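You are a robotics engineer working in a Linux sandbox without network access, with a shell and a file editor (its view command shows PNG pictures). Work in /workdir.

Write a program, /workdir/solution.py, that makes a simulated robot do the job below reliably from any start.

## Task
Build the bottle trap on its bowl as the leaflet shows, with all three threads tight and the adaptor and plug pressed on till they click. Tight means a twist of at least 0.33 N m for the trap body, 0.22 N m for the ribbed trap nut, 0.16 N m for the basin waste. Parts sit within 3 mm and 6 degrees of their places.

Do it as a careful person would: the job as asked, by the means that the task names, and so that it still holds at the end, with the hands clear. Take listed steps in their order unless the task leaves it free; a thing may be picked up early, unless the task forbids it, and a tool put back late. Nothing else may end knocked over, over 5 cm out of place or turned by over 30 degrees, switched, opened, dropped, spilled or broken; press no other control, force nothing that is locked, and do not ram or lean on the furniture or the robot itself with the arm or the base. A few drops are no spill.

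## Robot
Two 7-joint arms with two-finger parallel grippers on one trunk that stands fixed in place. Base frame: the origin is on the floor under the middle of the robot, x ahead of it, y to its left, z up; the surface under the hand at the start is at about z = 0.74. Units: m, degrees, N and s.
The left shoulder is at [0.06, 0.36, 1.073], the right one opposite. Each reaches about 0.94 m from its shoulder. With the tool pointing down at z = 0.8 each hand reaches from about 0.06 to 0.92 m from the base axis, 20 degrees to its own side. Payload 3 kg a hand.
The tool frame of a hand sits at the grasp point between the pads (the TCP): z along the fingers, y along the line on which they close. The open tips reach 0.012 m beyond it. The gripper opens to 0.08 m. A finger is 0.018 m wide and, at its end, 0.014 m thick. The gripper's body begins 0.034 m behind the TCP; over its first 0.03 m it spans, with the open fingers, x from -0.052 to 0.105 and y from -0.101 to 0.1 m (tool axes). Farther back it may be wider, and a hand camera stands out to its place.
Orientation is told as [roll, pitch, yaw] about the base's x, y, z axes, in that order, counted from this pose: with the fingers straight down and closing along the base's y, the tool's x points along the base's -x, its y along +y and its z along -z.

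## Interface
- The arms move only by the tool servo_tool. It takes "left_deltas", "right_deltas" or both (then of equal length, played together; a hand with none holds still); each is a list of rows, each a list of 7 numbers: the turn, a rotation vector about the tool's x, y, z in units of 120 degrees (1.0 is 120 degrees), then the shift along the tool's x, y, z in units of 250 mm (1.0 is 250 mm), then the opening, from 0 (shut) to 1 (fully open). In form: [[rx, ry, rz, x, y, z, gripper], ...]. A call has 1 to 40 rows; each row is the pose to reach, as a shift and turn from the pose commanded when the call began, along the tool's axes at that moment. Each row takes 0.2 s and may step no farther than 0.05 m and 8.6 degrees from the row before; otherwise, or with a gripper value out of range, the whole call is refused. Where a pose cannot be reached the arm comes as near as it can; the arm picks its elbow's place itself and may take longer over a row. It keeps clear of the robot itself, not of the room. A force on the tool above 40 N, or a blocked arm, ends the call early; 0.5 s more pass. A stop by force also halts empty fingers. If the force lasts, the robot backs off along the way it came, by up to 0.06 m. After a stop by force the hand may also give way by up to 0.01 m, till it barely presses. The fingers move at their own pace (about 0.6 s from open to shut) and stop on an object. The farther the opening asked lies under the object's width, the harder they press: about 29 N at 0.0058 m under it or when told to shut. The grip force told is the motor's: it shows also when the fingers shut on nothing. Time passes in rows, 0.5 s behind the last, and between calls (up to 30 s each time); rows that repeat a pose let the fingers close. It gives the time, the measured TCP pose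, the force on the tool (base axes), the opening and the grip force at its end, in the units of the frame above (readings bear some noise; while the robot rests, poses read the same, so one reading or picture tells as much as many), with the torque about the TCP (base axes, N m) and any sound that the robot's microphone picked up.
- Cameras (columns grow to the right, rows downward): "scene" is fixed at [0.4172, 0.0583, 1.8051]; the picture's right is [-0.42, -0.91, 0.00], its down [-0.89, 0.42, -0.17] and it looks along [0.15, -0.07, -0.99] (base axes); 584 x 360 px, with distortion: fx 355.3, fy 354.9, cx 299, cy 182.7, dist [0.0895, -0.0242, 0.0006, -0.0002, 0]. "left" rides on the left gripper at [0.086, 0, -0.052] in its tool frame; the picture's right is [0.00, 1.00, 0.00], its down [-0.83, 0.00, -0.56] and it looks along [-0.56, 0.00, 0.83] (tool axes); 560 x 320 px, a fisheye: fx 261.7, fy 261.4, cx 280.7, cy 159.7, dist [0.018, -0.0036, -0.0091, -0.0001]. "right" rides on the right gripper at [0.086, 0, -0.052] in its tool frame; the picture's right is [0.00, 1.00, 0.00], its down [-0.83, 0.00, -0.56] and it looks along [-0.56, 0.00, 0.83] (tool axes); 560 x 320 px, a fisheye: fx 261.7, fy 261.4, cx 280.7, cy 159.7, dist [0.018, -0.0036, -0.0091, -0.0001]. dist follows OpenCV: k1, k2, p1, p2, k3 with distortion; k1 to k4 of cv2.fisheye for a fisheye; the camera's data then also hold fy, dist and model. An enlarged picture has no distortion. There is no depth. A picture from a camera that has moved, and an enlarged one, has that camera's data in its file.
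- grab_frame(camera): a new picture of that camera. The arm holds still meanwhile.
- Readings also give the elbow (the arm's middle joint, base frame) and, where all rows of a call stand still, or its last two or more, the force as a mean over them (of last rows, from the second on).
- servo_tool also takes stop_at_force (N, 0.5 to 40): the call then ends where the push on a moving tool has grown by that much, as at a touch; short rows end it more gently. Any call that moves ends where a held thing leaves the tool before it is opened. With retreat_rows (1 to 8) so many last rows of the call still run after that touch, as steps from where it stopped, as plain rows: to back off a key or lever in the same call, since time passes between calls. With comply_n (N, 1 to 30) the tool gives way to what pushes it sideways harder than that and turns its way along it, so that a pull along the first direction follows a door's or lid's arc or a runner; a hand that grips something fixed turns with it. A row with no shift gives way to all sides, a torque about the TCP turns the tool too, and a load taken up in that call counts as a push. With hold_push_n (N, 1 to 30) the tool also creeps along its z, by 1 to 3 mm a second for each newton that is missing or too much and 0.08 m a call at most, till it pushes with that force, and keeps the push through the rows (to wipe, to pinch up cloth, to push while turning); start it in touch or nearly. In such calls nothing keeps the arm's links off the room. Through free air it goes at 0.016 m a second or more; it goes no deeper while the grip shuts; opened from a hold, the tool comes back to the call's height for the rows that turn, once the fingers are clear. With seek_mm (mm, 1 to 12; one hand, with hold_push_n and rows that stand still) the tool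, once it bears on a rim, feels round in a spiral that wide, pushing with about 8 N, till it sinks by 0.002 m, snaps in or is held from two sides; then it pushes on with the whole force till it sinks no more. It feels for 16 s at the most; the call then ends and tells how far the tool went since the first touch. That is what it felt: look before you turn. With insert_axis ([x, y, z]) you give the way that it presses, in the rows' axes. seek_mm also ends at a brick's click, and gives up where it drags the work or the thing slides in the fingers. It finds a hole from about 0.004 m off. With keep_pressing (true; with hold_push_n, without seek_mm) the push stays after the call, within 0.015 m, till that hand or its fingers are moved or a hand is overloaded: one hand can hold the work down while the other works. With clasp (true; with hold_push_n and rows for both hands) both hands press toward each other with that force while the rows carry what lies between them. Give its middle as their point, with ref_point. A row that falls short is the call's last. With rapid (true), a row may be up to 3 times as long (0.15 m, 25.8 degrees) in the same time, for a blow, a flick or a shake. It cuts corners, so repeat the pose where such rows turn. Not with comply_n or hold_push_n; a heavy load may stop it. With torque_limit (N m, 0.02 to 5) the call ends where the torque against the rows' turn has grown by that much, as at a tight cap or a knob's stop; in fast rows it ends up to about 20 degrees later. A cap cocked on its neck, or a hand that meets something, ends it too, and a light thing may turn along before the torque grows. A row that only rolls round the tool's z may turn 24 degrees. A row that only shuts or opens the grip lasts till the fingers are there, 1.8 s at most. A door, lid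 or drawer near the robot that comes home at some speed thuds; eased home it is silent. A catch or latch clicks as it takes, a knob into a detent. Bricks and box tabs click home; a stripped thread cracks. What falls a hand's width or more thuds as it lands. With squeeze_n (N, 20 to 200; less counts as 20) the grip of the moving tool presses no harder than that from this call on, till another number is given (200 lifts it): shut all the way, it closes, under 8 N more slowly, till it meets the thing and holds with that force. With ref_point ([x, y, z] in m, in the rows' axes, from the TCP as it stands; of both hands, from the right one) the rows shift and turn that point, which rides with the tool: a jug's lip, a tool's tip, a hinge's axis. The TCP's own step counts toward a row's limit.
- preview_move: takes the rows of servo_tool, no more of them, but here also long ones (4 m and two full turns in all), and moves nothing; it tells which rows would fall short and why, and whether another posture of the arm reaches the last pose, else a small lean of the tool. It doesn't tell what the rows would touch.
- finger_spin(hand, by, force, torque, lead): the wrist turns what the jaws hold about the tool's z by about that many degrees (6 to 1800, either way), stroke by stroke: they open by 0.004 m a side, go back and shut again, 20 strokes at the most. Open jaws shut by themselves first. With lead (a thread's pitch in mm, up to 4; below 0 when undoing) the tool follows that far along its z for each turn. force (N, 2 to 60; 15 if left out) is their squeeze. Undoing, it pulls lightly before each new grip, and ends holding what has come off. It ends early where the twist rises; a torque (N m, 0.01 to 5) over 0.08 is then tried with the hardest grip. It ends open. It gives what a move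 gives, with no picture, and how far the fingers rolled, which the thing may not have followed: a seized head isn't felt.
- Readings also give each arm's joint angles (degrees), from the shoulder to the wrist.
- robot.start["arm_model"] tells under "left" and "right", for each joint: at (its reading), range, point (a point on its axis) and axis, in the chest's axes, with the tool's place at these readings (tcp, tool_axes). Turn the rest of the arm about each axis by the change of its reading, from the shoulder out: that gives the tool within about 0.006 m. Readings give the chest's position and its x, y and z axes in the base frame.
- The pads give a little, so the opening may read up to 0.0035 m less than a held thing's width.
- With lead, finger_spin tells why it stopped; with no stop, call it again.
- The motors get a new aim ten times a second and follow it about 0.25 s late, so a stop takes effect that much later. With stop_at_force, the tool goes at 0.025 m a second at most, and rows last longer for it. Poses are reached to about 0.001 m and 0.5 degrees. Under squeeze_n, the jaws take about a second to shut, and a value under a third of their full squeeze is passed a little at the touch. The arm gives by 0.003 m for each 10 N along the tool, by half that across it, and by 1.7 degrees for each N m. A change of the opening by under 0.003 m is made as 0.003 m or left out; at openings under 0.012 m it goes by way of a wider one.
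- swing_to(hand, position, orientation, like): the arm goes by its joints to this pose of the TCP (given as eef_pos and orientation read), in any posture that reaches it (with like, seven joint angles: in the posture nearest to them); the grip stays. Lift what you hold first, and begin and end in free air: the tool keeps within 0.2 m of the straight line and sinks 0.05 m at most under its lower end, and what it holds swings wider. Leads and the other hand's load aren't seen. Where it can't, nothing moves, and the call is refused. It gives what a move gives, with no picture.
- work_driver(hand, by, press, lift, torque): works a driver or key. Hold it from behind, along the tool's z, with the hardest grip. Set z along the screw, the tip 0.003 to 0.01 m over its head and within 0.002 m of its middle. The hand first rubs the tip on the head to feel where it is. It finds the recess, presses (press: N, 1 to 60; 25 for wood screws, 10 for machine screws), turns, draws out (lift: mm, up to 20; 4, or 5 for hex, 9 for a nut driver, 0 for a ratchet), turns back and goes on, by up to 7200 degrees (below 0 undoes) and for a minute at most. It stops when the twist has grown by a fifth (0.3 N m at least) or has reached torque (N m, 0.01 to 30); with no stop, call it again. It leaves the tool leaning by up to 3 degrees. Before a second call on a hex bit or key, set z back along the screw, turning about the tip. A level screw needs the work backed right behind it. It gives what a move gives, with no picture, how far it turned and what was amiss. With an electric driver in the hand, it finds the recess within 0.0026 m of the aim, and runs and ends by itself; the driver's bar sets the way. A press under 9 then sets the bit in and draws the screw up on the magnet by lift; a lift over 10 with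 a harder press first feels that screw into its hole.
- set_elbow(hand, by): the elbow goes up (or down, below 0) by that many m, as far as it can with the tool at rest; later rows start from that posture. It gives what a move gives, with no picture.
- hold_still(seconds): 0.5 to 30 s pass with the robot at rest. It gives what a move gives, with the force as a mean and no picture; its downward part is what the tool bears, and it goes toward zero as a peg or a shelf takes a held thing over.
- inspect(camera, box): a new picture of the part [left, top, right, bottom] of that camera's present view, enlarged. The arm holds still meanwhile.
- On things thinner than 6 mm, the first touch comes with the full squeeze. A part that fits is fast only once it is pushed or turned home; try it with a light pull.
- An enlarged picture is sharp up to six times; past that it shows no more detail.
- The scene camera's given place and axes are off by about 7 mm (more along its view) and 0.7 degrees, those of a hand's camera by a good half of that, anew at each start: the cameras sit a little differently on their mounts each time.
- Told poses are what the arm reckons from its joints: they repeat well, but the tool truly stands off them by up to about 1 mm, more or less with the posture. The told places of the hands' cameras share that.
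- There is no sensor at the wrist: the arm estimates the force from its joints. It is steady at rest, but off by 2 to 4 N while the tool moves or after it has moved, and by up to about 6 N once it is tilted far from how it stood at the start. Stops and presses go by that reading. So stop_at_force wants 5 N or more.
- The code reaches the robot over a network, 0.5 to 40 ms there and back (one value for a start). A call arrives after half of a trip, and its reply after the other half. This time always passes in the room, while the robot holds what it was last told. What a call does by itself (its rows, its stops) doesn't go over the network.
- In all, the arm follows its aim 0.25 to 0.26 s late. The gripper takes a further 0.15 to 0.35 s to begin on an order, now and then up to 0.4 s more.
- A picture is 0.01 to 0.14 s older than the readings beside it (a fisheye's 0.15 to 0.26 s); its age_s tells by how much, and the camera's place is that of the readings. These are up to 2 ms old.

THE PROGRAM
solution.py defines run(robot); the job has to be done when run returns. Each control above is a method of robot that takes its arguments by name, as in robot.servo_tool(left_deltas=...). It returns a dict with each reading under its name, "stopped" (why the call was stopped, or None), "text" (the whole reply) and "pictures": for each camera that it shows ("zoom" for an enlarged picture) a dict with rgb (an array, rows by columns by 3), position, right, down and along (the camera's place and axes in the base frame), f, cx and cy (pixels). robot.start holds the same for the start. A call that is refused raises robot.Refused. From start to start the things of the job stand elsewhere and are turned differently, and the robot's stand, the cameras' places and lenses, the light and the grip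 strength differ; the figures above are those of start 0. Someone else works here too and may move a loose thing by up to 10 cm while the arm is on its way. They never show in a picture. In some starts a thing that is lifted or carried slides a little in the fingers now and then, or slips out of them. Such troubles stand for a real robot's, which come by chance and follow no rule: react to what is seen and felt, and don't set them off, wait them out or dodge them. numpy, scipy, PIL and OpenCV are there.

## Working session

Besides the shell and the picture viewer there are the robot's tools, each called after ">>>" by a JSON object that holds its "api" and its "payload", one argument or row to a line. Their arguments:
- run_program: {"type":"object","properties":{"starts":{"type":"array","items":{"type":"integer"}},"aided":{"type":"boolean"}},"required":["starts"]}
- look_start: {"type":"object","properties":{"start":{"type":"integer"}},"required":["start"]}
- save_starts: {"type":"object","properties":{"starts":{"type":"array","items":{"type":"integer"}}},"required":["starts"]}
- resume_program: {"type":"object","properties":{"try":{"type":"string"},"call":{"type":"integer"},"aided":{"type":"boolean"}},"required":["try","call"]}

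Start 0 reads:
clock: 0.0
left_eef_pos: [0.5116, 0.3744, 1.0882]
left_orientation: [0.0, 0.0, 0.0]
left_contact_force: [0.0, 0.0, 0.0]
left_torque: [0.0, 0.0, 0.0]
left_width: 0.08
left_gripper_force: 0.0
left_joint angles: [-2.9, -17.3, 1.0, 134.8, 0.4, 62.5, -2.1]
left_elbow: [0.045, 0.358, 1.399]
right_eef_pos: [0.5116, -0.1325, 1.0091]
right_orientation: [0.0, 0.0, 0.0]
right_contact_force: [0.0, 0.0, 0.0]
right_torque: [0.0, 0.0, 0.0]
right_width: 0.08
right_gripper_force: 0.0
right_joint angles: [22.1, -2.8, 4.6, 131.6, 0.3, 51.2, 26.5]
right_elbow: [0.1188, -0.3291, 1.3929]
chest position: [0.0001, 0.0, 1.0731]
chest axes: [[1.0, 0.0, 0.0], [0.0, 1.0, 0.0], [0.0, 0.0, 1.0]]
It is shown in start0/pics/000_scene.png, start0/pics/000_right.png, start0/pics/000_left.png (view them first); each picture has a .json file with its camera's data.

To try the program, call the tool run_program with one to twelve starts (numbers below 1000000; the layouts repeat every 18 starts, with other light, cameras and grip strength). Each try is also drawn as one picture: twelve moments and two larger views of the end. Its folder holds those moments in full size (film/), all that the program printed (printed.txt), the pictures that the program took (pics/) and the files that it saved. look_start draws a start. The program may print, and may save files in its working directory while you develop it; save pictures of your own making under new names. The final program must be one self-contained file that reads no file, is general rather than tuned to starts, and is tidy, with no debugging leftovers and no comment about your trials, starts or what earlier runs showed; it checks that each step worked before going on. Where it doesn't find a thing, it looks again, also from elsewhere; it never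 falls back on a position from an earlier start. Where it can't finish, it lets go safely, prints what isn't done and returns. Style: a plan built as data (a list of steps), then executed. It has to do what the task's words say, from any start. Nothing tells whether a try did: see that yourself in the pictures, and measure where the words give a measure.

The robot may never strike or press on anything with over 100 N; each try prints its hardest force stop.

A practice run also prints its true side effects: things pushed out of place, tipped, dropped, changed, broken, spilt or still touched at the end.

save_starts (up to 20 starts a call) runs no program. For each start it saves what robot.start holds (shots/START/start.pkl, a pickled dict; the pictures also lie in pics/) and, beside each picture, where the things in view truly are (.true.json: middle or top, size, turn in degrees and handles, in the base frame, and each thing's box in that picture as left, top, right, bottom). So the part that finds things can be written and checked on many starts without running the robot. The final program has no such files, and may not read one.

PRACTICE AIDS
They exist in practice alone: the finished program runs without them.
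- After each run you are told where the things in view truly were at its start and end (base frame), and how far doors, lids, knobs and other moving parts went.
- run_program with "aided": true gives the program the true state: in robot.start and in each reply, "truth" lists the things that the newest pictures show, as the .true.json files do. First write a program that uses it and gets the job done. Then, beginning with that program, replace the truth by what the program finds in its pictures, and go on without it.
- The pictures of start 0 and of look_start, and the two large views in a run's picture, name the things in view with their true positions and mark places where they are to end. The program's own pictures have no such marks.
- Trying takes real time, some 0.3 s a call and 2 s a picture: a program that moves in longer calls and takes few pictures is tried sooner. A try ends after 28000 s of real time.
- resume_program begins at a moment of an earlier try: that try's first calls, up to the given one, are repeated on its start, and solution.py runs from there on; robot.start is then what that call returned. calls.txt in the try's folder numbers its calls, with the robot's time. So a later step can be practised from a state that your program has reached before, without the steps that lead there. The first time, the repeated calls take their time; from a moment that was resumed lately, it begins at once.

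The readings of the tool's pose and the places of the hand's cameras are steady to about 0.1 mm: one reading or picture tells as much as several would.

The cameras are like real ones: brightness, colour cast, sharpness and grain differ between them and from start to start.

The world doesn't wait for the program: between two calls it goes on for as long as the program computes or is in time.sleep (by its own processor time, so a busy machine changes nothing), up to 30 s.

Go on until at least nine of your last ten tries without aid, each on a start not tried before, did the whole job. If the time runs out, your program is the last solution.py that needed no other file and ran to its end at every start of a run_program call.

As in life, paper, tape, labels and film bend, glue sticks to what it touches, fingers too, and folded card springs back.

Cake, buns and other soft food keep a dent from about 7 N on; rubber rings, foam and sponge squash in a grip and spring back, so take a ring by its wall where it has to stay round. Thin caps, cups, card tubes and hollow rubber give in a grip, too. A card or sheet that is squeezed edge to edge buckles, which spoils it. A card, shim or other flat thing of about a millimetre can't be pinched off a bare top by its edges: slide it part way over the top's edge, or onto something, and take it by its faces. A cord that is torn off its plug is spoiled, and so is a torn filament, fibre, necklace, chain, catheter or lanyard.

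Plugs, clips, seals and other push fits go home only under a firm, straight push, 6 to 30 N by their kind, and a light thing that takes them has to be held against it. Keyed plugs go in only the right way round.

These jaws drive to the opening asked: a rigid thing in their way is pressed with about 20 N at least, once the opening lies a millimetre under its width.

```bash
cd /workdir; ls -laR . | head -50; cat start0/pics/*.json; nproc; free -g; python3 -c "import cv2, scipy, numpy; print(cv2.__version__, scipy.__version__, numpy.__version__)"; pip list 2>/dev/null
```

```text
.:
total 16
drwxr-xr-x  4 agent agent 4096 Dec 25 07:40 .
drwxr-xr-x 22 root  root  4096 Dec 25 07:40 ..
drwxr-xr-x  2 agent agent 4096 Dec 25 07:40 pics
drwxr-xr-x  3 agent agent 4096 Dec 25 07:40 start0

./pics:
total 8
drwxr-xr-x 2 agent agent 4096 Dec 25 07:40 .
drwxr-xr-x 4 agent agent 4096 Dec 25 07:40 ..

./start0:
total 12
drwxr-xr-x 3 agent agent 4096 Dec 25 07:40 .
drwxr-xr-x 4 agent agent 4096 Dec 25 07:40 ..
drwxr-xr-x 2 agent agent 4096 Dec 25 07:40 pics

./start0/pics:
total 912
drwxr-xr-x 2 agent agent   4096 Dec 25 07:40 .
drwxr-xr-x 3 agent agent   4096 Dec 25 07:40 ..
-rw-r--r-- 1 agent agent    272 Jan  1  1970 000_left.json
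-rw-r--r-- 1 agent agent 275965 Jan  1  1970 000_left.png
-rw-r--r-- 1 agent agent    274 Jan  1  1970 000_right.json
-rw-r--r-- 1 agent agent 267476 Jan  1  1970 000_right.png
-rw-r--r-- 1 agent agent    275 Jan  1  1970 000_scene.json
-rw-r--r-- 1 agent agent 360944 Jan  1  1970 000_scene.png
{"position": [0.4252, 0.374, 1.1401], "right": [0.0007, 1.0, -0.0001], "down": [0.8261, -0.0004, 0.5636], "along": [0.5636, -0.0005, -0.8261], "f": 261.7, "cx": 280.7, "cy": 159.7, "fy": 261.4, "dist": [0.018, -0.0036, -0.0091, -0.0001], "model": "fisheye", "age_s": 0.21}{"position": [0.4252, -0.1328, 1.0611], "right": [0.0004, 1.0, 0.0001], "down": [0.8268, -0.0003, 0.5625], "along": [0.5625, -0.0002, -0.8268], "f": 261.7, "cx": 280.7, "cy": 159.7, "fy": 261.4, "dist": [0.018, -0.0036, -0.0091, -0.0001], "model": "fisheye", "age_s": 0.204}{"position": [0.4172, 0.0583, 1.8051], "right": [-0.4236, -0.9059, 0.0], "down": [-0.8932, 0.4177, -0.1667], "along": [0.151, -0.0706, -0.986], "f": 355.3, "cx": 299.0, "cy": 182.7, "fy": 354.9, "dist": [0.0895, -0.0242, 0.0006, -0.0002, 0], "model": "radial", "age_s": 0.02}2
               total        used        free      shared  buff/cache   available
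Mem:               3           0           3           0           0           3
Swap:              0           0           0
4.12.0 1.16.1 2.3.5
```

View /workdir/start0/pics/000_scene.png

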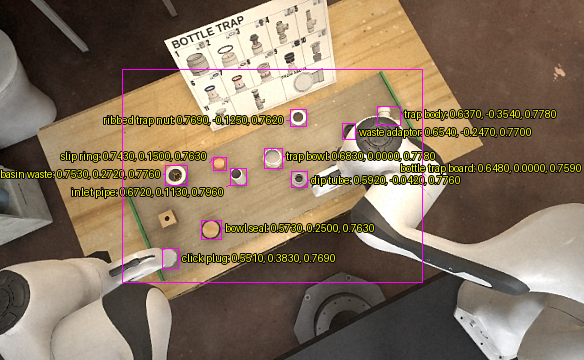

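View /workdir/start0/pics/000_right.png

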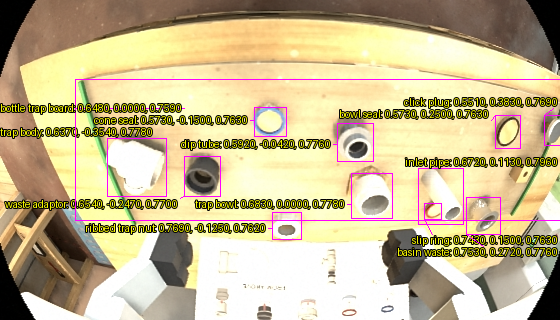

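View /workdir/start0/pics/000_left.png

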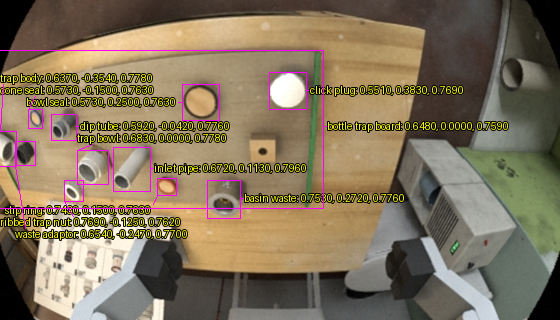

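>>> {"api": "save_starts", "payload": {
  "starts": [0,1,2,3,4,5,6,7,8,9,10,11,12,13,14,15,16,17]
}}

```text
shots/0: start.pkl, pics/000_scene.true.json, pics/000_right.true.json, pics/000_left.true.json
shots/1: start.pkl, pics/000_scene.true.json, pics/000_right.true.json, pics/000_left.true.json
shots/2: start.pkl, pics/000_scene.true.json, pics/000_right.true.json, pics/000_left.true.json
shots/3: start.pkl, pics/000_scene.true.json, pics/000_right.true.json, pics/000_left.true.json
shots/4: start.pkl, pics/000_scene.true.json, pics/000_right.true.json, pics/000_left.true.json
shots/5: start.pkl, pics/000_scene.true.json, pics/000_right.true.json, pics/000_left.true.json
shots/6: start.pkl, pics/000_scene.true.json, pics/000_right.true.json, pics/000_left.true.json
shots/7: start.pkl, pics/000_scene.true.json, pics/000_right.true.json, pics/000_left.true.json
shots/8: start.pkl, pics/000_scene.true.json, pics/000_right.true.json, pics/000_left.true.json
shots/9: start.pkl, pics/000_scene.true.json, pics/000_right.true.json, pics/000_left.true.json
shots/10: start.pkl, pics/000_scene.true.json, pics/000_right.true.json, pics/000_left.true.json
shots/11: start.pkl, pics/000_scene.true.json, pics/000_right.true.json, pics/000_left.true.json
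shots/12: start.pkl, pics/000_scene.true.json, pics/000_right.true.json, pics/000_left.true.json
shots/13: start.pkl, pics/000_scene.true.json, pics/000_right.true.json, pics/000_left.true.json
shots/14: start.pkl, pics/000_scene.true.json, pics/000_right.true.json, pics/000_left.true.json
shots/15: start.pkl, pics/000_scene.true.json, pics/000_right.true.json, pics/000_left.true.json
shots/16: start.pkl, pics/000_scene.true.json, pics/000_right.true.json, pics/000_left.true.json
shots/17: start.pkl, pics/000_scene.true.json, pics/000_right.true.json, pics/000_left.true.json
```

>>> {"api": "look_start", "payload": {
  "start": 1
}}

```text
clock: 0.0
left_eef_pos: [0.5129, 0.2785, 1.0404]
left_orientation: [0.0, 0.0, 0.0]
left_contact_force: [0.0, 0.0, 0.0]
left_torque: [0.0, 0.0, 0.0]
left_width: 0.08
left_gripper_force: 0.0
left_joint angles: [5.3, -12.9, 4.7, 137.8, 1.3, 55.1, 9.2]
left_elbow: [0.069, 0.3519, 1.3989]
right_eef_pos: [0.5988, -0.2359, 1.0994]
right_orientation: [0.0, -0.1, 0.1]
right_contact_force: [0.0, 0.0, 0.0]
right_torque: [0.0, 0.0, 0.0]
right_width: 0.08
right_gripper_force: 0.0
right_joint angles: [8.1, -0.3, 4.8, 114.6, 0.0, 65.6, 12.9]
right_elbow: [0.139, -0.3419, 1.3891]
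chest position: [0.0, 0.0001, 1.0731]
chest axes: [[1.0, 0.0, 0.0], [0.0, 1.0, 0.0], [0.0, 0.0, 1.0]]
pictures: runs/002_start1/pics/000_scene.png, runs/002_start1/pics/000_right.png, runs/002_start1/pics/000_left.png
```

```bash
cd /workdir; cat shots/0/pics/000_scene.true.json; echo; ls shots/0/pics; python3 -c "
import pickle
d=pickle.load(open('shots/0/start.pkl','rb'))
for k,v in d.items():
    if k=='pictures':
        for c,p in v.items(): print(c,{a:(b.shape if a=='rgb' else b) for a,b in p.items()})
    else: print(k,v)
"
```

```text
{"time_s": 0.0, "things": [{"name": "bowl seal", "centre": [0.573, 0.25, 0.763], "size": [0.055, 0.055, 0.004], "yaw": -90.0, "tilt": 0, "foot_top_z": [0.761, 0.765], "box": [201, 220, 221, 239]}, {"name": "dip tube", "centre": [0.592, -0.042, 0.776], "size": [0.046, 0.046, 0.048], "yaw": -77.0, "tilt": 0, "foot_top_z": [0.752, 0.8], "box": [291, 171, 307, 187]}, {"name": "inlet pipe", "centre": [0.672, 0.113, 0.796], "size": [0.03, 0.032, 0.088], "yaw": -77.0, "tilt": 0, "foot_top_z": [0.752, 0.84], "box": [230, 168, 246, 185]}, {"name": "cone seal", "centre": [0.573, -0.15, 0.763], "size": [0.039, 0.039, 0.005], "yaw": -90.0, "tilt": 0, "foot_top_z": [0.761, 0.766]}, {"name": "slip ring", "centre": [0.743, 0.15, 0.763], "size": [0.039, 0.039, 0.004], "yaw": -90.0, "tilt": 0, "foot_top_z": [0.761, 0.765], "box": [213, 157, 226, 170]}, {"name": "trap body", "centre": [0.637, -0.354, 0.778], "size": [0.084, 0.056, 0.076], "yaw": -26.0, "tilt": 92, "foot_top_z": [0.742, 0.813], "box": [377, 106, 400, 125]}, {"name": "ribbed trap nut", "centre": [0.769, -0.125, 0.762], "size": [0.048, 0.048, 0.02], "yaw": -84.0, "tilt": 0, "foot_top_z": [0.752, 0.772], "box": [290, 109, 306, 126]}, {"name": "waste adaptor", "centre": [0.654, -0.247,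 0.77], "size": [0.048, 0.048, 0.036], "yaw": 133.0, "tilt": 0, "foot_top_z": [0.752, 0.788], "box": [342, 123, 355, 139]}, {"name": "basin waste", "centre": [0.753, 0.272, 0.776], "size": [0.057, 0.057, 0.048], "yaw": -96.0, "tilt": 0, "foot_top_z": [0.752, 0.8], "box": [165, 165, 187, 185]}, {"name": "click plug", "centre": [0.551, 0.383, 0.769], "size": [0.052, 0.052, 0.034], "yaw": 106.0, "tilt": 0, "foot_top_z": [0.752, 0.786], "box": [162, 248, 178, 268]}, {"name": "trap bowl", "centre": [0.683, 0.0, 0.778], "size": [0.053, 0.053, 0.052], "yaw": -90.0, "tilt": 0, "foot_top_z": [0.752, 0.804], "box": [264, 148, 282, 168]}, {"name": "bottle trap board", "centre": [0.648, 0.0, 0.759], "size": [0.86, 0.296, 0.039], "yaw": -90.0, "tilt": 0, "foot_top_z": [0.74, 0.779], "box": [122, 69, 422, 282]}]}
000_left.json
000_left.png
000_left.true.json
000_right.json
000_right.png
000_right.true.json
000_scene.json
000_scene.png
000_scene.true.json
stopped None
text clock: 0.0
left_eef_pos: [0.5116, 0.3744, 1.0882]
left_orientation: [0.0, 0.0, 0.0]
left_contact_force: [0.0, 0.0, 0.0]
left_torque: [0.0, 0.0, 0.0]
left_width: 0.08
left_gripper_force: 0.0
left_joint angles: [-2.9, -17.3, 1.0, 134.8, 0.4, 62.5, -2.1]
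left_elbow: [0.045, 0.358, 1.399]
right_eef_pos: [0.5116, -0.1325, 1.0091]
right_orientation: [0.0, 0.0, 0.0]
right_contact_force: [0.0, 0.0, 0.0]
right_torque: [0.0, 0.0, 0.0]
right_width: 0.08
right_gripper_force: 0.0
right_joint angles: [22.1, -2.8, 4.6, 131.6, 0.3, 51.2, 26.5]
right_elbow: [0.1188, -0.3291, 1.3929]
chest position: [0.0001, 0.0, 1.0731]
chest axes: [[1.0, 0.0, 0.0], [0.0, 1.0, 0.0], [0.0, 0.0, 1.0]]
clock 0.0
left_eef_pos [0.5116, 0.3744, 1.0882]
left_orientation [0.0, 0.0, 0.0]
left_contact_force [0.0, 0.0, 0.0]
left_torque [0.0, 0.0, 0.0]
left_width 0.08
left_gripper_force 0.0
left_joint angles [-2.9, -17.3, 1.0, 134.8, 0.4, 62.5, -2.1]
left_elbow [0.045, 0.358, 1.399]
right_eef_pos [0.5116, -0.1325, 1.0091]
right_orientation [0.0, 0.0, 0.0]
right_contact_force [0.0, 0.0, 0.0]
right_torque [0.0, 0.0, 0.0]
right_width 0.08
right_gripper_force 0.0
right_joint angles [22.1, -2.8, 4.6, 131.6, 0.3, 51.2, 26.5]
right_elbow [0.1188, -0.3291, 1.3929]
chest position [0.0001, 0.0, 1.0731]
chest axes [[1.0, 0.0, 0.0], [0.0, 1.0, 0.0], [0.0, 0.0, 1.0]]
scene {'position': array([0.4172, 0.0583, 1.8051]), 'right': array([-0.4236, -0.9059,  0.    ]), 'down': array([-0.8932,  0.4177, -0.1667]), 'along': array([ 0.151 , -0.0706, -0.986 ]), 'f': 355.3, 'cx': 299.0, 'cy': 182.7, 'fy': 354.9, 'dist': array([ 0.0895, -0.0242,  0.0006, -0.0002,  0.    ]), 'model': 'radial', 'age_s': 0.02, 'rgb': (360, 584, 3)}
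right {'position': array([ 0.4252, -0.1328,  1.0611]), 'right': array([4.e-04, 1.e+00, 1.e-04]), 'down': array([ 8.268e-01, -3.000e-04,  5.625e-01]), 'along': array([ 5.625e-01, -2.000e-04, -8.268e-01]), 'f': 261.7, 'cx': 280.7, 'cy': 159.7, 'fy': 261.4, 'dist': array([ 0.018 , -0.0036, -0.0091, -0.0001]), 'model': 'fisheye', 'age_s': 0.204, 'rgb': (320, 560, 3)}
left {'position': array([0.4252, 0.374 , 1.1401]), 'right': array([ 7.e-04,  1.e+00, -1.e-04]), 'down': array([ 8.261e-01, -4.000e-04,  5.636e-01]), 'along': array([ 5.636e-01, -5.000e-04, -8.261e-01]), 'f': 261.7, 'cx': 280.7, 'cy': 159.7, 'fy': 261.4, 'dist': array([ 0.018 , -0.0036, -0.0091, -0.0001]), 'model': 'fisheye', 'age_s': 0.21, 'rgb': (320, 560, 3)}
arm_model {'left': {'at': [-2.93, -17.27, 1.04, 134.77, 0.36, 62.45, -2.13], 'range': [[-164.0, 164.0], [-99.0, 99.0], [-164.0, 164.0], [6.0, 174.0], [-164.0, 164.0], [-33.0, 179.0], [-209.0, 119.0]], 'point': [[0.06, 0.36, 0.0], [0.06, 0.36, 0.0], [-0.0337, 0.3552, 0.3018], [0.045, 0.3577, 0.3262], [0.4235, 0.3711, 0.2221], [0.4235, 0.3711, 0.2221], [0.5115, 0.3744, 0.1152]], 'axis': [[0.0, 0.0, -1.0], [-0.0512, 0.9987, 0.0], [0.2965, 0.0152, -0.9549], [-0.0339, 0.9994, 0.0054], [-0.8864, -0.0326, 0.4618], [-0.0368, 0.9993, -0.0002], [-0.0008, 0.0002, 1.0]], 'slides': [False, False, False, False, False, False, False], 'tcp': [0.5116, 0.3744, 0.0152], 'tool_axes': [[-1.0, 0.0003, -0.0008], [0.0003, 1.0, -0.0002], [0.0008, -0.0002, -1.0]]}, 'right': {'at': [22.1, -2.82, 4.6, 131.64, 0.32, 51.19, 26.51], 'range': [[-164.0, 164.0], [-99.0, 99.0], [-164.0, 164.0], [6.0, 174.0], [-164.0, 164.0], [-33.0, 179.0], [-209.0, 119.0]], 'point': [[0.06, -0.36, 0.0], [0.06, -0.36, 0.0], [0.0456, -0.3658, 0.3156], [0.1192, -0.3288, 0.3197], [0.433, -0.1718, 0.1432], [0.433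, -0.1718, 0.1432], [0.5117, -0.1325, 0.0361]], 'axis': [[0.0, 0.0, 1.0], [-0.3763, 0.9265, 0.0], [-0.0456, -0.0185, 0.9988], [-0.4493, 0.8934, -0.0039], [0.6971, 0.3478, -0.627], [-0.4462, 0.895, 0.0004], [-0.0006, 0.0002, -1.0]], 'slides': [False, False, False, False, False, False, False], 'tcp': [0.5116, -0.1325, -0.0639], 'tool_axes': [[-1.0, 0.0002, 0.0006], [0.0002, 1.0, 0.0002], [-0.0006, 0.0002, -1.0]]}}
```

View /workdir/runs/002_start1/pics/000_scene.png

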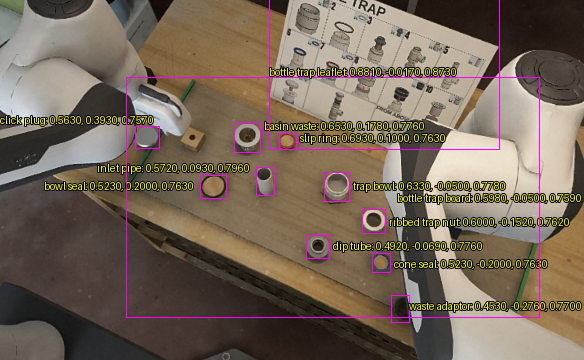

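```bash
cd /workdir; cat > solution.py <<'EOF'
def run(robot):
    r = robot.inspect(camera="scene", box=[160,0,345,115])
    print(r["text"])
    print({k:v for k,v in r["pictures"]["zoom"].items() if k!="rgb"}, r["pictures"]["zoom"]["rgb"].shape)
    r = robot.inspect(camera="scene", box=[170,30,267,90])
    r = robot.inspect(camera="scene", box=[245,0,342,60])
    r = robot.inspect(camera="scene", box=[190,70,287,130])
    r = robot.inspect(camera="scene", box=[250,45,347,105])
    r = robot.inspect(camera="right", box=[90,110,240,210])
    print({k:v for k,v in r["pictures"]["zoom"].items() if k!="rgb"}, r["pictures"]["zoom"]["rgb"].shape)
    r = robot.inspect(camera="right", box=[240,100,400,240])
    r = robot.inspect(camera="right", box=[400,100,560,240])
    r = robot.inspect(camera="left", box=[160,60,330,220])
EOF
python3 - <<'EOF'
import json
for s in range(18):
    seen={}
    for c in ['scene','left','right']:
        for t in json.load(open(f'shots/{s}/pics/000_{c}.true.json'))['things']:
            seen[t['name']]=t
    print('---',s)
    for n in sorted(seen):
        t=seen[n]; print('  ',n.ljust(20),t['centre'],t['size'],t['yaw'],t['tilt'],t['foot_top_z'], {k:v for k,v in t.items() if k not in ('name','centre','size','yaw','tilt','foot_top_z','box')})
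EOF
```

```text
--- 0
   basin waste          [0.753, 0.272, 0.776] [0.057, 0.057, 0.048] -96.0 0 [0.752, 0.8] {}
   bottle trap board    [0.648, 0.0, 0.759] [0.86, 0.296, 0.039] -90.0 0 [0.74, 0.779] {}
   bowl seal            [0.573, 0.25, 0.763] [0.055, 0.055, 0.004] -90.0 0 [0.761, 0.765] {}
   click plug           [0.551, 0.383, 0.769] [0.052, 0.052, 0.034] 106.0 0 [0.752, 0.786] {}
   cone seal            [0.573, -0.15, 0.763] [0.039, 0.039, 0.005] -90.0 0 [0.761, 0.766] {}
   dip tube             [0.592, -0.042, 0.776] [0.046, 0.046, 0.048] -77.0 0 [0.752, 0.8] {}
   inlet pipe           [0.672, 0.113, 0.796] [0.03, 0.032, 0.088] -77.0 0 [0.752, 0.84] {}
   ribbed trap nut      [0.769, -0.125, 0.762] [0.048, 0.048, 0.02] -84.0 0 [0.752, 0.772] {}
   slip ring            [0.743, 0.15, 0.763] [0.039, 0.039, 0.004] -90.0 0 [0.761, 0.765] {}
   trap body            [0.637, -0.354, 0.778] [0.084, 0.056, 0.076] -26.0 92 [0.742, 0.813] {}
   trap bowl            [0.683, 0.0, 0.778] [0.053, 0.053, 0.052] -90.0 0 [0.752, 0.804] {}
   waste adaptor        [0.654, -0.247, 0.77] [0.048, 0.048, 0.036] 133.0 0 [0.752, 0.788] {}
--- 1
   basin waste          [0.653, 0.178, 0.776] [0.057, 0.057, 0.048] 174.0 0 [0.752, 0.8] {}
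   bottle trap board    [0.598, -0.05, 0.759] [0.86, 0.296, 0.039] -90.0 0 [0.74, 0.779] {}
   bottle trap leaflet  [0.881, -0.017, 0.873] [0.42, 0.193, 0.265] -91.0 0 [0.74, 1.005] {}
   bowl seal            [0.523, 0.2, 0.763] [0.055, 0.055, 0.004] -90.0 0 [0.761, 0.765] {}
   click plug           [0.563, 0.393, 0.757] [0.052, 0.052, 0.034] -34.0 0 [0.74, 0.774] {}
   cone seal            [0.523, -0.2, 0.763] [0.039, 0.039, 0.005] -90.0 0 [0.761, 0.766] {}
   dip tube             [0.492, -0.069, 0.776] [0.046, 0.046, 0.048] -79.0 0 [0.752, 0.8] {}
   inlet pipe           [0.572, 0.093, 0.796] [0.03, 0.032, 0.088] -134.0 0 [0.752, 0.84] {}
   ribbed trap nut      [0.6, -0.152, 0.762] [0.048, 0.048, 0.02] -174.0 0 [0.752, 0.772] {}
   slip ring            [0.693, 0.1, 0.763] [0.039, 0.039, 0.004] -90.0 0 [0.761, 0.765] {}
   trap body            [0.704, -0.328, 0.778] [0.084, 0.056, 0.076] 29.0 92 [0.742, 0.813] {}
   trap bowl            [0.633, -0.05, 0.778] [0.053, 0.053, 0.052] -90.0 0 [0.752, 0.804] {}
   waste adaptor        [0.453, -0.276, 0.77] [0.048, 0.048, 0.036] 93.0 0 [0.752, 0.788] {}
--- 2
   basin waste          [0.595, 0.188, 0.776] [0.057, 0.057, 0.048] -179.0 0 [0.752, 0.8] {}
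   bottle trap board    [0.548, -0.05, 0.759] [0.86, 0.296, 0.039] -90.0 0 [0.74, 0.779] {}
   bowl seal            [0.473, 0.2, 0.763] [0.055, 0.055, 0.004] -90.0 0 [0.761, 0.765] {}
   click plug           [0.646, 0.264, 0.769] [0.052, 0.052, 0.034] -3.0 0 [0.752, 0.786] {}
   cone seal            [0.473, -0.2, 0.763] [0.039, 0.039, 0.005] -90.0 0 [0.761, 0.766] {}
   dip tube             [0.462, -0.021, 0.776] [0.046, 0.046, 0.048] -166.0 0 [0.752, 0.8] {}
   inlet pipe           [0.517, 0.087, 0.796] [0.03, 0.032, 0.088] 90.0 0 [0.752, 0.84] {}
   ribbed trap nut      [0.671, -0.035, 0.762] [0.048, 0.048, 0.02] 147.0 0 [0.752, 0.772] {}
   slip ring            [0.643, 0.1, 0.763] [0.039, 0.039, 0.004] -90.0 0 [0.761, 0.765] {}
   trap body            [0.661, -0.301, 0.778] [0.084, 0.056, 0.076] 67.0 92 [0.742, 0.813] {}
   trap bowl            [0.583, -0.05, 0.778] [0.053, 0.053, 0.052] -90.0 0 [0.752, 0.804] {}
   waste adaptor        [0.484, -0.385, 0.77] [0.048, 0.048, 0.036] 130.0 0 [0.752, 0.788] {}
--- 3
   basin waste          [0.595, 0.363, 0.776] [0.057, 0.057, 0.048] 53.0 0 [0.752, 0.8] {}
   bottle trap board    [0.498, 0.0, 0.759] [0.86, 0.296, 0.039] -90.0 0 [0.74, 0.779] {}
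   bottle trap leaflet  [0.792, -0.026, 0.873] [0.42, 0.193, 0.265] -88.0 0 [0.74, 1.005] {}
   bowl seal            [0.423, 0.25, 0.763] [0.055, 0.055, 0.004] -90.0 0 [0.761, 0.765] {}
   click plug           [0.424, 0.377, 0.769] [0.052, 0.052, 0.034] -117.0 0 [0.752, 0.786] {}
   cone seal            [0.423, -0.15, 0.763] [0.039, 0.039, 0.005] -90.0 0 [0.761, 0.766] {}
   dip tube             [0.742, 0.227, 0.764] [0.046, 0.046, 0.048] 178.0 180 [0.74, 0.788] {}
   inlet pipe           [0.473, -0.024, 0.796] [0.03, 0.032, 0.088] 98.0 0 [0.752, 0.84] {}
   ribbed trap nut      [0.439, 0.072, 0.762] [0.048, 0.048, 0.02] 99.0 0 [0.752, 0.772] {}
   slip ring            [0.593, 0.15, 0.763] [0.039, 0.039, 0.004] -90.0 0 [0.761, 0.765] {}
   trap body            [0.365, -0.301, 0.777] [0.084, 0.056, 0.076] -22.0 92 [0.742, 0.813] {}
   trap bowl            [0.533, 0.0, 0.778] [0.053, 0.053, 0.052] -90.0 0 [0.752, 0.804] {}
   waste adaptor        [0.618, -0.257, 0.77] [0.048, 0.048, 0.036] 87.0 0 [0.752, 0.788] {}
--- 4
   basin waste          [0.515, 0.179, 0.776] [0.057, 0.057, 0.048] -105.0 0 [0.752, 0.8] {}
   bottle trap board    [0.498, -0.05, 0.759] [0.86, 0.296, 0.039] -90.0 0 [0.74, 0.779] {}
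   bottle trap leaflet  [0.8, -0.05, 0.873] [0.42, 0.193, 0.265] -90.0 0 [0.74, 1.005] {}
   bowl seal            [0.423, 0.2, 0.763] [0.055, 0.055, 0.004] -90.0 0 [0.761, 0.765] {}
   click plug           [0.551, 0.312, 0.769] [0.052, 0.052, 0.034] 38.0 0 [0.752, 0.786] {}
   cone seal            [0.423, -0.2, 0.763] [0.039, 0.039, 0.005] -90.0 0 [0.761, 0.766] {}
   dip tube             [0.385, -0.021, 0.776] [0.046, 0.046, 0.048] -88.0 0 [0.752, 0.8] {}
   inlet pipe           [0.498, 0.043, 0.796] [0.03, 0.032, 0.088] 136.0 0 [0.752, 0.84] {}
   ribbed trap nut      [0.658, -0.097, 0.758] [0.048, 0.048, 0.02] 126.0 21 [0.736, 0.78] {}
   slip ring            [0.593, 0.1, 0.763] [0.039, 0.039, 0.004] -90.0 0 [0.761, 0.765] {}
   trap body            [0.558, -0.349, 0.778] [0.084, 0.056, 0.076] 77.0 92 [0.742, 0.813] {}
   trap bowl            [0.533, -0.05, 0.778] [0.053, 0.053, 0.052] -90.0 0 [0.752, 0.804] {}
   waste adaptor        [0.391, -0.373, 0.77] [0.048, 0.048, 0.036] 61.0 0 [0.752, 0.788] {}
--- 5
   basin waste          [0.54, 0.319, 0.776] [0.057, 0.057, 0.048] 9.0 0 [0.752, 0.8] {}
   bottle trap board    [0.648, -0.05, 0.759] [0.86, 0.296, 0.039] -90.0 0 [0.74, 0.779] {}
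   bottle trap leaflet  [0.925, -0.069, 0.873] [0.42, 0.193, 0.265] -92.0 0 [0.74, 1.005] {}
   bowl seal            [0.573, 0.2, 0.763] [0.055, 0.055, 0.004] -90.0 0 [0.761, 0.765] {}
   click plug           [0.779, 0.217, 0.769] [0.052, 0.052, 0.034] 149.0 0 [0.752, 0.786] {}
   cone seal            [0.573, -0.2, 0.763] [0.039, 0.039, 0.005] -90.0 0 [0.761, 0.766] {}
   dip tube             [0.52, -0.131, 0.776] [0.046, 0.046, 0.048] -25.0 0 [0.752, 0.8] {}
   inlet pipe           [0.682, 0.079, 0.796] [0.03, 0.032, 0.088] -37.0 0 [0.752, 0.84] {}
   ribbed trap nut      [0.762, -0.112, 0.762] [0.048, 0.048, 0.02] 65.0 0 [0.752, 0.772] {}
   slip ring            [0.743, 0.1, 0.763] [0.039, 0.039, 0.004] -90.0 0 [0.761, 0.765] {}
   trap body            [0.602, -0.393, 0.778] [0.084, 0.056, 0.076] -29.0 92 [0.742, 0.813] {}
   trap bowl            [0.683, -0.05, 0.778] [0.053, 0.053, 0.052] -90.0 0 [0.752, 0.804] {}
   waste adaptor        [0.604, -0.295, 0.77] [0.048, 0.048, 0.036] -170.0 0 [0.752, 0.788] {}
--- 6
   basin waste          [0.581, 0.402, 0.776] [0.057, 0.057, 0.048] -110.0 0 [0.752, 0.8] {}
   bottle trap board    [0.548, 0.0, 0.759] [0.86, 0.296, 0.039] -90.0 0 [0.74, 0.779] {}
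   bottle trap leaflet  [0.83, -0.006, 0.873] [0.42, 0.193, 0.265] -86.0 0 [0.74, 1.005] {}
   bowl seal            [0.473, 0.25, 0.763] [0.055, 0.055, 0.004] -90.0 0 [0.761, 0.765] {}
   click plug           [0.486, 0.386, 0.769] [0.052, 0.052, 0.034] -160.0 0 [0.752, 0.786] {}
   cone seal            [0.473, -0.15, 0.763] [0.039, 0.039, 0.005] -90.0 0 [0.761, 0.766] {}
   dip tube             [0.652, 0.213, 0.776] [0.046, 0.046, 0.048] 88.0 0 [0.752, 0.8] {}
   inlet pipe           [0.524, 0.034, 0.796] [0.03, 0.032, 0.088] -159.0 0 [0.752, 0.84] {}
   ribbed trap nut      [0.62, -0.195, 0.762] [0.048, 0.048, 0.02] -16.0 0 [0.752, 0.772] {}
   slip ring            [0.643, 0.15, 0.763] [0.039, 0.039, 0.004] -90.0 0 [0.761, 0.765] {}
   trap body            [0.63, -0.32, 0.778] [0.084, 0.056, 0.076] -26.0 92 [0.742, 0.813] {}
   trap bowl            [0.583, 0.0, 0.778] [0.053, 0.053, 0.052] -90.0 0 [0.752, 0.804] {}
   waste adaptor        [0.416, -0.225, 0.77] [0.048, 0.048, 0.036] -115.0 0 [0.752, 0.788] {}
--- 7
   basin waste          [0.696, 0.287, 0.776] [0.057, 0.057, 0.048] 175.0 0 [0.752, 0.8] {}
   bottle trap board    [0.698, 0.0, 0.759] [0.86, 0.296, 0.039] -90.0 0 [0.74, 0.779] {}
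   bowl seal            [0.623, 0.25, 0.763] [0.055, 0.055, 0.004] -90.0 0 [0.761, 0.765] {}
   click plug           [0.618, 0.382, 0.769] [0.052, 0.052, 0.034] -54.0 0 [0.752, 0.786] {}
   cone seal            [0.623, -0.15, 0.763] [0.039, 0.039, 0.005] -90.0 0 [0.761, 0.766] {}
   dip tube             [0.817, -0.084, 0.776] [0.046, 0.046, 0.048] -39.0 0 [0.752, 0.8] {}
   inlet pipe           [0.696, 0.076, 0.796] [0.03, 0.032, 0.088] -14.0 0 [0.752, 0.84] {}
   plain green tile     [0.545, 0.36, 0.557] [0.048, 0.048, 0.01] -93.0 0 [0.552, 0.562] {}
   ribbed trap nut      [0.544, 0.046, 0.76] [0.048, 0.048, 0.02] 178.0 28 [0.74, 0.78] {}
   slip ring            [0.793, 0.15, 0.763] [0.039, 0.039, 0.004] -90.0 0 [0.761, 0.765] {}
   trap body            [0.762, -0.33, 0.778] [0.084, 0.056, 0.076] -99.0 92 [0.742, 0.813] {}
   trap bowl            [0.733, 0.0, 0.778] [0.053, 0.053, 0.052] -90.0 0 [0.752, 0.804] {}
   waste adaptor        [0.689, -0.287, 0.77] [0.048, 0.048, 0.036] -180.0 0 [0.752, 0.788] {}
--- 8
   basin waste          [0.574, 0.183, 0.776] [0.057, 0.057, 0.048] 80.0 0 [0.752, 0.8] {}
   bottle trap board    [0.698, -0.15, 0.759] [0.86, 0.296, 0.039] -90.0 0 [0.74, 0.779] {}
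   bowl seal            [0.623, 0.1, 0.763] [0.055, 0.055, 0.004] -90.0 0 [0.761, 0.765] {}
   click plug           [0.788, 0.157, 0.769] [0.052, 0.052, 0.034] 17.0 0 [0.752, 0.786] {}
   cone seal            [0.623, -0.3, 0.763] [0.039, 0.039, 0.005] -90.0 0 [0.761, 0.766] {}
   dip tube             [0.584, -0.015, 0.776] [0.046, 0.046, 0.048] 165.0 0 [0.752, 0.8] {}
   inlet pipe           [0.667, 0.003, 0.796] [0.03, 0.032, 0.088] 98.0 0 [0.752, 0.84] {}
   ribbed trap nut      [0.66, -0.19, 0.762] [0.048, 0.048, 0.02] 145.0 0 [0.752, 0.772] {}
   slip ring            [0.793, 0.0, 0.763] [0.039, 0.039, 0.004] -90.0 0 [0.761, 0.765] {}
   trap body            [0.691, -0.474, 0.778] [0.084, 0.056, 0.076] -52.0 92 [0.742, 0.813] {}
   trap bowl            [0.733, -0.15, 0.778] [0.053, 0.053, 0.052] -90.0 0 [0.752, 0.804] {}
   waste adaptor        [0.57, -0.478, 0.77] [0.048, 0.048, 0.036] 73.0 0 [0.752, 0.788] {}
--- 9
   basin waste          [0.641, 0.24, 0.776] [0.057, 0.057, 0.048] 12.0 0 [0.752, 0.8] {}
   bottle trap board    [0.548, -0.05, 0.759] [0.86, 0.296, 0.039] -90.0 0 [0.74, 0.779] {}
   bottle trap leaflet  [0.825, 0.057, 0.873] [0.42, 0.193, 0.265] -87.0 0 [0.74, 1.005] {}
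   bowl seal            [0.473, 0.2, 0.763] [0.055, 0.055, 0.004] -90.0 0 [0.761, 0.765] {}
   click plug           [0.417, 0.279, 0.769] [0.052, 0.052, 0.034] -169.0 0 [0.752, 0.786] {}
   cone seal            [0.473, -0.2, 0.763] [0.039, 0.039, 0.005] -90.0 0 [0.761, 0.766] {}
   dip tube             [0.441, -0.13, 0.776] [0.046, 0.046, 0.048] 39.0 0 [0.752, 0.8] {}
   inlet pipe           [0.561, 0.079, 0.796] [0.03, 0.032, 0.088] -26.0 0 [0.752, 0.84] {}
   ribbed trap nut      [0.432, 0.08, 0.762] [0.048, 0.048, 0.02] -131.0 0 [0.752, 0.772] {}
   slip ring            [0.643, 0.1, 0.763] [0.039, 0.039, 0.004] -90.0 0 [0.761, 0.765] {}
   trap body            [0.601, -0.372, 0.778] [0.084, 0.056, 0.076] -133.0 92 [0.742, 0.813] {}
   trap bowl            [0.583, -0.05, 0.778] [0.053, 0.053, 0.052] -90.0 0 [0.752, 0.804] {}
   waste adaptor        [0.471, -0.397, 0.77] [0.048, 0.048, 0.036] 93.0 0 [0.752, 0.788] {}
--- 10
   basin waste          [0.691, 0.132, 0.776] [0.057, 0.057, 0.048] 63.0 0 [0.752, 0.8] {}
   bottle trap board    [0.598, -0.1, 0.759] [0.86, 0.296, 0.039] -90.0 0 [0.74, 0.779] {}
   bowl seal            [0.523, 0.15, 0.763] [0.055, 0.055, 0.004] -90.0 0 [0.761, 0.765] {}
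   click plug           [0.695, 0.28, 0.769] [0.052, 0.052, 0.034] 67.0 0 [0.752, 0.786] {}
   cone seal            [0.523, -0.25, 0.763] [0.039, 0.039, 0.005] -90.0 0 [0.761, 0.766] {}
   dip tube             [0.488, -0.14, 0.776] [0.046, 0.046, 0.048] -39.0 0 [0.752, 0.8] {}
   inlet pipe           [0.578, -0.016, 0.796] [0.03, 0.032, 0.088] 78.0 0 [0.752, 0.84] {}
   ribbed trap nut      [0.454, -0.247, 0.762] [0.048, 0.048, 0.02] 149.0 0 [0.752, 0.772] {}
   slip ring            [0.693, 0.05, 0.763] [0.039, 0.039, 0.004] -90.0 0 [0.761, 0.765] {}
   trap body            [0.59, -0.389, 0.778] [0.084, 0.056, 0.076] -79.0 92 [0.742, 0.813] {}
   trap bowl            [0.633, -0.1, 0.778] [0.053, 0.053, 0.052] -90.0 0 [0.752, 0.804] {}
   waste adaptor        [0.466, -0.359, 0.77] [0.048, 0.048, 0.036] 46.0 0 [0.752, 0.788] {}
--- 11
   basin waste          [0.745, 0.188, 0.776] [0.057, 0.057, 0.048] 62.0 0 [0.752, 0.8] {}
   bottle trap board    [0.648, -0.1, 0.759] [0.86, 0.296, 0.039] -90.0 0 [0.74, 0.779] {}
   bottle trap leaflet  [0.95, -0.093, 0.873] [0.42, 0.193, 0.265] -90.0 0 [0.74, 1.005] {}
   bowl seal            [0.573, 0.15, 0.763] [0.055, 0.055, 0.004] -90.0 0 [0.761, 0.765] {}
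   click plug           [0.724, 0.285, 0.769] [0.052, 0.052, 0.034] 59.0 0 [0.752, 0.786] {}
   cone seal            [0.573, -0.25, 0.763] [0.039, 0.039, 0.005] -90.0 0 [0.761, 0.766] {}
   dip tube             [0.527, -0.138, 0.776] [0.046, 0.046, 0.048] 48.0 0 [0.752, 0.8] {}
   inlet pipe           [0.648, 0.005, 0.796] [0.03, 0.032, 0.088] 7.0 0 [0.752, 0.84] {}
   ribbed trap nut      [0.795, -0.068, 0.762] [0.048, 0.048, 0.02] -166.0 0 [0.752, 0.772] {}
   slip ring            [0.743, 0.05, 0.763] [0.039, 0.039, 0.004] -90.0 0 [0.761, 0.765] {}
   trap body            [0.57, -0.422, 0.778] [0.084, 0.056, 0.076] -126.0 92 [0.742, 0.813] {}
   trap bowl            [0.683, -0.1, 0.778] [0.053, 0.053, 0.052] -90.0 0 [0.752, 0.804] {}
   waste adaptor        [0.702, -0.417, 0.77] [0.048, 0.048, 0.036] 112.0 0 [0.752, 0.788] {}
--- 12
   basin waste          [0.726, 0.382, 0.776] [0.057, 0.057, 0.048] 12.0 0 [0.752, 0.8] {}
   bottle trap board    [0.648, 0.0, 0.759] [0.86, 0.296, 0.039] -90.0 0 [0.74, 0.779] {}
   bowl seal            [0.573, 0.25, 0.763] [0.055, 0.055, 0.004] -90.0 0 [0.761, 0.765] {}
   click plug           [0.737, 0.272, 0.769] [0.052, 0.052, 0.034] 119.0 0 [0.752, 0.786] {}
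   cone seal            [0.573, -0.15, 0.763] [0.039, 0.039, 0.005] -90.0 0 [0.761, 0.766] {}
   dip tube             [0.761, -0.104, 0.776] [0.046, 0.046, 0.048] 124.0 0 [0.752, 0.8] {}
   inlet pipe           [0.673, 0.115, 0.796] [0.03, 0.032, 0.088] 100.0 0 [0.752, 0.84] {}
   ribbed trap nut      [0.808, 0.121, 0.758] [0.048, 0.048, 0.02] 88.0 22 [0.74, 0.777] {}
   slip ring            [0.743, 0.15, 0.763] [0.039, 0.039, 0.004] -90.0 0 [0.761, 0.765] {}
   trap body            [0.706, -0.302, 0.778] [0.084, 0.056, 0.076] -65.0 92 [0.742, 0.813] {}
   trap bowl            [0.683, 0.0, 0.778] [0.053, 0.053, 0.052] -90.0 0 [0.752, 0.804] {}
   waste adaptor        [0.508, -0.297, 0.77] [0.048, 0.048, 0.036] 79.0 0 [0.752, 0.788] {}
--- 13
   basin waste          [0.596, 0.239, 0.776] [0.057, 0.057, 0.048] 85.0 0 [0.752, 0.8] {}
   bottle trap board    [0.498, -0.1, 0.759] [0.86, 0.296, 0.039] -90.0 0 [0.74, 0.779] {}
   bottle trap leaflet  [0.764, -0.207, 0.873] [0.42, 0.193, 0.265] -88.0 0 [0.74, 1.005] {}
   bowl seal            [0.423, 0.15, 0.763] [0.055, 0.055, 0.004] -90.0 0 [0.761, 0.765] {}
   click plug           [0.539, 0.136, 0.769] [0.052, 0.052, 0.034] 144.0 0 [0.752, 0.786] {}
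   cone seal            [0.423, -0.25, 0.763] [0.039, 0.039, 0.005] -90.0 0 [0.761, 0.766] {}
   dip tube             [0.58, -0.171, 0.776] [0.046, 0.046, 0.048] -158.0 0 [0.752, 0.8] {}
   inlet pipe           [0.473, 0.058, 0.796] [0.03, 0.032, 0.088] -23.0 0 [0.752, 0.84] {}
   ribbed trap nut      [0.415, -0.149, 0.762] [0.048, 0.048, 0.02] -102.0 0 [0.752, 0.772] {}
   slip ring            [0.593, 0.05, 0.763] [0.039, 0.039, 0.004] -90.0 0 [0.761, 0.765] {}
   trap body            [0.469, -0.424, 0.778] [0.084, 0.056, 0.076] 147.0 92 [0.742, 0.813] {}
   trap bowl            [0.533, -0.1, 0.778] [0.053, 0.053, 0.052] -90.0 0 [0.752, 0.804] {}
   waste adaptor        [0.602, -0.329, 0.77] [0.048, 0.048, 0.036] 78.0 0 [0.752, 0.788] {}
--- 14
   basin waste          [0.619, 0.129, 0.776] [0.057, 0.057, 0.048] 69.0 0 [0.752, 0.8] {}
   bottle trap board    [0.548, -0.1, 0.759] [0.86, 0.296, 0.039] -90.0 0 [0.74, 0.779] {}
   bottle trap leaflet  [0.846, -0.085, 0.873] [0.42, 0.193, 0.265] -91.0 0 [0.74, 1.005] {}
   bowl seal            [0.473, 0.15, 0.763] [0.055, 0.055, 0.004] -90.0 0 [0.761, 0.765] {}
   click plug           [0.481, 0.243, 0.769] [0.052, 0.052, 0.034] 113.0 0 [0.752, 0.786] {}
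   cone seal            [0.473, -0.25, 0.763] [0.039, 0.039, 0.005] -90.0 0 [0.761, 0.766] {}
   dip tube             [0.486, -0.176, 0.776] [0.046, 0.046, 0.048] 95.0 0 [0.752, 0.8] {}
   inlet pipe           [0.606, -0.034, 0.796] [0.03, 0.032, 0.088] -78.0 0 [0.752, 0.84] {}
   ribbed trap nut      [0.663, -0.143, 0.762] [0.048, 0.048, 0.02] -27.0 0 [0.752, 0.772] {}
   slip ring            [0.643, 0.05, 0.763] [0.039, 0.039, 0.004] -90.0 0 [0.761, 0.765] {}
   trap body            [0.513, -0.334, 0.778] [0.084, 0.056, 0.076] -167.0 92 [0.742, 0.813] {}
   trap bowl            [0.583, -0.1, 0.778] [0.053, 0.053, 0.052] -90.0 0 [0.752, 0.804] {}
   waste adaptor        [0.553, -0.429, 0.77] [0.048, 0.048, 0.036] -80.0 0 [0.752, 0.788] {}
--- 15
   basin waste          [0.538, 0.371, 0.776] [0.057, 0.057, 0.048] -133.0 0 [0.752, 0.8] {}
   bottle trap board    [0.648, 0.0, 0.759] [0.86, 0.296, 0.039] -90.0 0 [0.74, 0.779] {}
   bowl seal            [0.573, 0.25, 0.763] [0.055, 0.055, 0.004] -90.0 0 [0.761, 0.765] {}
   click plug           [0.761, 0.282, 0.769] [0.052, 0.052, 0.034] 153.0 0 [0.752, 0.786] {}
   cone seal            [0.573, -0.15, 0.763] [0.039, 0.039, 0.005] -90.0 0 [0.761, 0.766] {}
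   dip tube             [0.527, 0.083, 0.776] [0.046, 0.046, 0.048] 106.0 0 [0.752, 0.8] {}
   inlet pipe           [0.599, 0.091, 0.796] [0.03, 0.032, 0.088] 85.0 0 [0.752, 0.84] {}
   ribbed trap nut      [0.679, -0.085, 0.762] [0.048, 0.048, 0.02] -177.0 0 [0.752, 0.772] {}
   slip ring            [0.743, 0.15, 0.763] [0.039, 0.039, 0.004] -90.0 0 [0.761, 0.765] {}
   trap body            [0.67, -0.317, 0.778] [0.084, 0.056, 0.076] 58.0 92 [0.742, 0.813] {}
   trap bowl            [0.683, 0.0, 0.778] [0.053, 0.053, 0.052] -90.0 0 [0.752, 0.804] {}
   waste adaptor        [0.569, -0.334, 0.77] [0.048, 0.048, 0.036] -53.0 0 [0.752, 0.788] {}
--- 16
   basin waste          [0.638, 0.323, 0.776] [0.057, 0.057, 0.048] -7.0 0 [0.752, 0.8] {}
   bottle trap board    [0.698, -0.05, 0.759] [0.86, 0.296, 0.039] -90.0 0 [0.74, 0.779] {}
   bowl seal            [0.623, 0.2, 0.763] [0.055, 0.055, 0.004] -90.0 0 [0.761, 0.765] {}
   click plug           [0.783, 0.315, 0.769] [0.052, 0.052, 0.034] -74.0 0 [0.752, 0.786] {}
   cone seal            [0.623, -0.2, 0.763] [0.039, 0.039, 0.005] -90.0 0 [0.761, 0.766] {}
   dip tube             [0.584, 0.124, 0.776] [0.046, 0.046, 0.048] -104.0 0 [0.752, 0.8] {}
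   inlet pipe           [0.659, -0.018, 0.796] [0.03, 0.032, 0.088] -99.0 0 [0.752, 0.84] {}
   ribbed trap nut      [0.585, -0.13, 0.762] [0.048, 0.048, 0.02] 84.0 0 [0.752, 0.772] {}
   slip ring            [0.793, 0.1, 0.763] [0.039, 0.039, 0.004] -90.0 0 [0.761, 0.765] {}
   trap body            [0.723, -0.298, 0.778] [0.084, 0.056, 0.076] 36.0 92 [0.742, 0.813] {}
   trap bowl            [0.733, -0.05, 0.778] [0.053, 0.053, 0.052] -90.0 0 [0.752, 0.804] {}
   waste adaptor        [0.592, -0.356, 0.77] [0.048, 0.048, 0.036] -45.0 0 [0.752, 0.788] {}
--- 17
   basin waste          [0.613, 0.289, 0.776] [0.057, 0.057, 0.048] -172.0 0 [0.752, 0.8] {}
   bottle trap board    [0.498, 0.05, 0.759] [0.86, 0.296, 0.039] -90.0 0 [0.74, 0.779] {}
   bottle trap leaflet  [0.789, 0.153, 0.873] [0.42, 0.193, 0.265] -92.0 0 [0.74, 1.005] {}
   bowl seal            [0.423, 0.3, 0.763] [0.055, 0.055, 0.004] -90.0 0 [0.761, 0.765] {}
   click plug           [0.557, 0.416, 0.769] [0.052, 0.052, 0.034] -36.0 0 [0.752, 0.786] {}
   cone seal            [0.423, -0.1, 0.763] [0.039, 0.039, 0.005] -90.0 0 [0.761, 0.766] {}
   dip tube             [0.584, -0.022, 0.776] [0.046, 0.046, 0.048] 43.0 0 [0.752, 0.8] {}
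   inlet pipe           [0.52, 0.235, 0.796] [0.03, 0.032, 0.088] 47.0 0 [0.752, 0.84] {}
   ribbed trap nut      [0.352, 0.078, 0.762] [0.048, 0.048, 0.02] -37.0 0 [0.752, 0.772] {}
   slip ring            [0.593, 0.2, 0.763] [0.039, 0.039, 0.004] -90.0 0 [0.761, 0.765] {}
   trap body            [0.487, -0.221, 0.778] [0.084, 0.056, 0.076] 49.0 92 [0.742, 0.813] {}
   trap bowl            [0.533, 0.05, 0.778] [0.053, 0.053, 0.052] -90.0 0 [0.752, 0.804] {}
   waste adaptor        [0.365, -0.215, 0.77] [0.048, 0.048, 0.036] -170.0 0 [0.752, 0.788] {}
```

>>> {"api": "run_program", "payload": {
  "starts": [0]
}}

```text
start 0: the program ran to its end; ended at 0 s after 9 calls; force stops 0; side effects: none; picture: runs/003_start0/film.png
truly, at the start (base frame, m): bowl seal middle [0.573, 0.25, 0.763], turned -90.0 degrees; dip tube middle [0.592, -0.042, 0.776], turned -77.0 degrees; inlet pipe middle [0.672, 0.113, 0.796], turned -77.0 degrees; cone seal middle [0.573, -0.15, 0.763], turned -90.0 degrees; slip ring middle [0.743, 0.15, 0.763], turned -90.0 degrees; trap body middle [0.637, -0.354, 0.778], turned -26.0 degrees; ribbed trap nut middle [0.769, -0.125, 0.762], turned -84.0 degrees; waste adaptor middle [0.654, -0.247, 0.77], turned 133.0 degrees; basin waste middle [0.753, 0.272, 0.776], turned -96.0 degrees; click plug middle [0.551, 0.383, 0.769], turned 106.0 degrees; trap bowl middle [0.683, 0.0, 0.778], turned -90.0 degrees; bottle trap board middle [0.648, 0.0, 0.759], turned -90.0 degrees
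truly, at the end (base frame, m): bowl seal middle [0.573, 0.25, 0.763], turned -90.0 degrees; dip tube middle [0.592, -0.042, 0.776], turned -77.0 degrees; inlet pipe middle [0.672, 0.113, 0.796], turned -77.0 degrees; cone seal middle [0.573, -0.15, 0.763], turned -90.0 degrees; slip ring middle [0.743, 0.15, 0.763], turned -90.0 degrees; trap body middle [0.637, -0.354, 0.778], turned -26.0 degrees; ribbed trap nut middle [0.769, -0.125, 0.762], turned -84.0 degrees; waste adaptor middle [0.654, -0.247, 0.77], turned 133.0 degrees; basin waste middle [0.753, 0.272, 0.776], turned -96.0 degrees; click plug middle [0.551, 0.383, 0.769], turned 106.0 degrees; trap bowl middle [0.683, 0.0, 0.778], turned -90.0 degrees; bottle trap board middle [0.648, 0.0, 0.759], turned -90.0 degrees
3.20 times; it has an f, cx and cy of its own
{'position': array([0.4172, 0.0583, 1.8051]), 'right': array([-0.4236, -0.9059,  0.    ]), 'down': array([-0.8932,  0.4177, -0.1667]), 'along': array([ 0.151 , -0.0706, -0.986 ]), 'f': 1136.2, 'cx': 437.4, 'cy': 572.7, 'age_s': 0.017} (359, 584, 3)
{'position': array([ 0.4253, -0.1328,  1.0612]), 'right': array([-2.e-04,  1.e+00, -1.e-04]), 'down': array([8.268e-01, 2.000e-04, 5.625e-01]), 'along': array([ 5.625e-01,  1.000e-04, -8.268e-01]), 'f': 756.6, 'cx': 678.5, 'cy': 278.7, 'age_s': 0.221} (560, 560, 3)
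```

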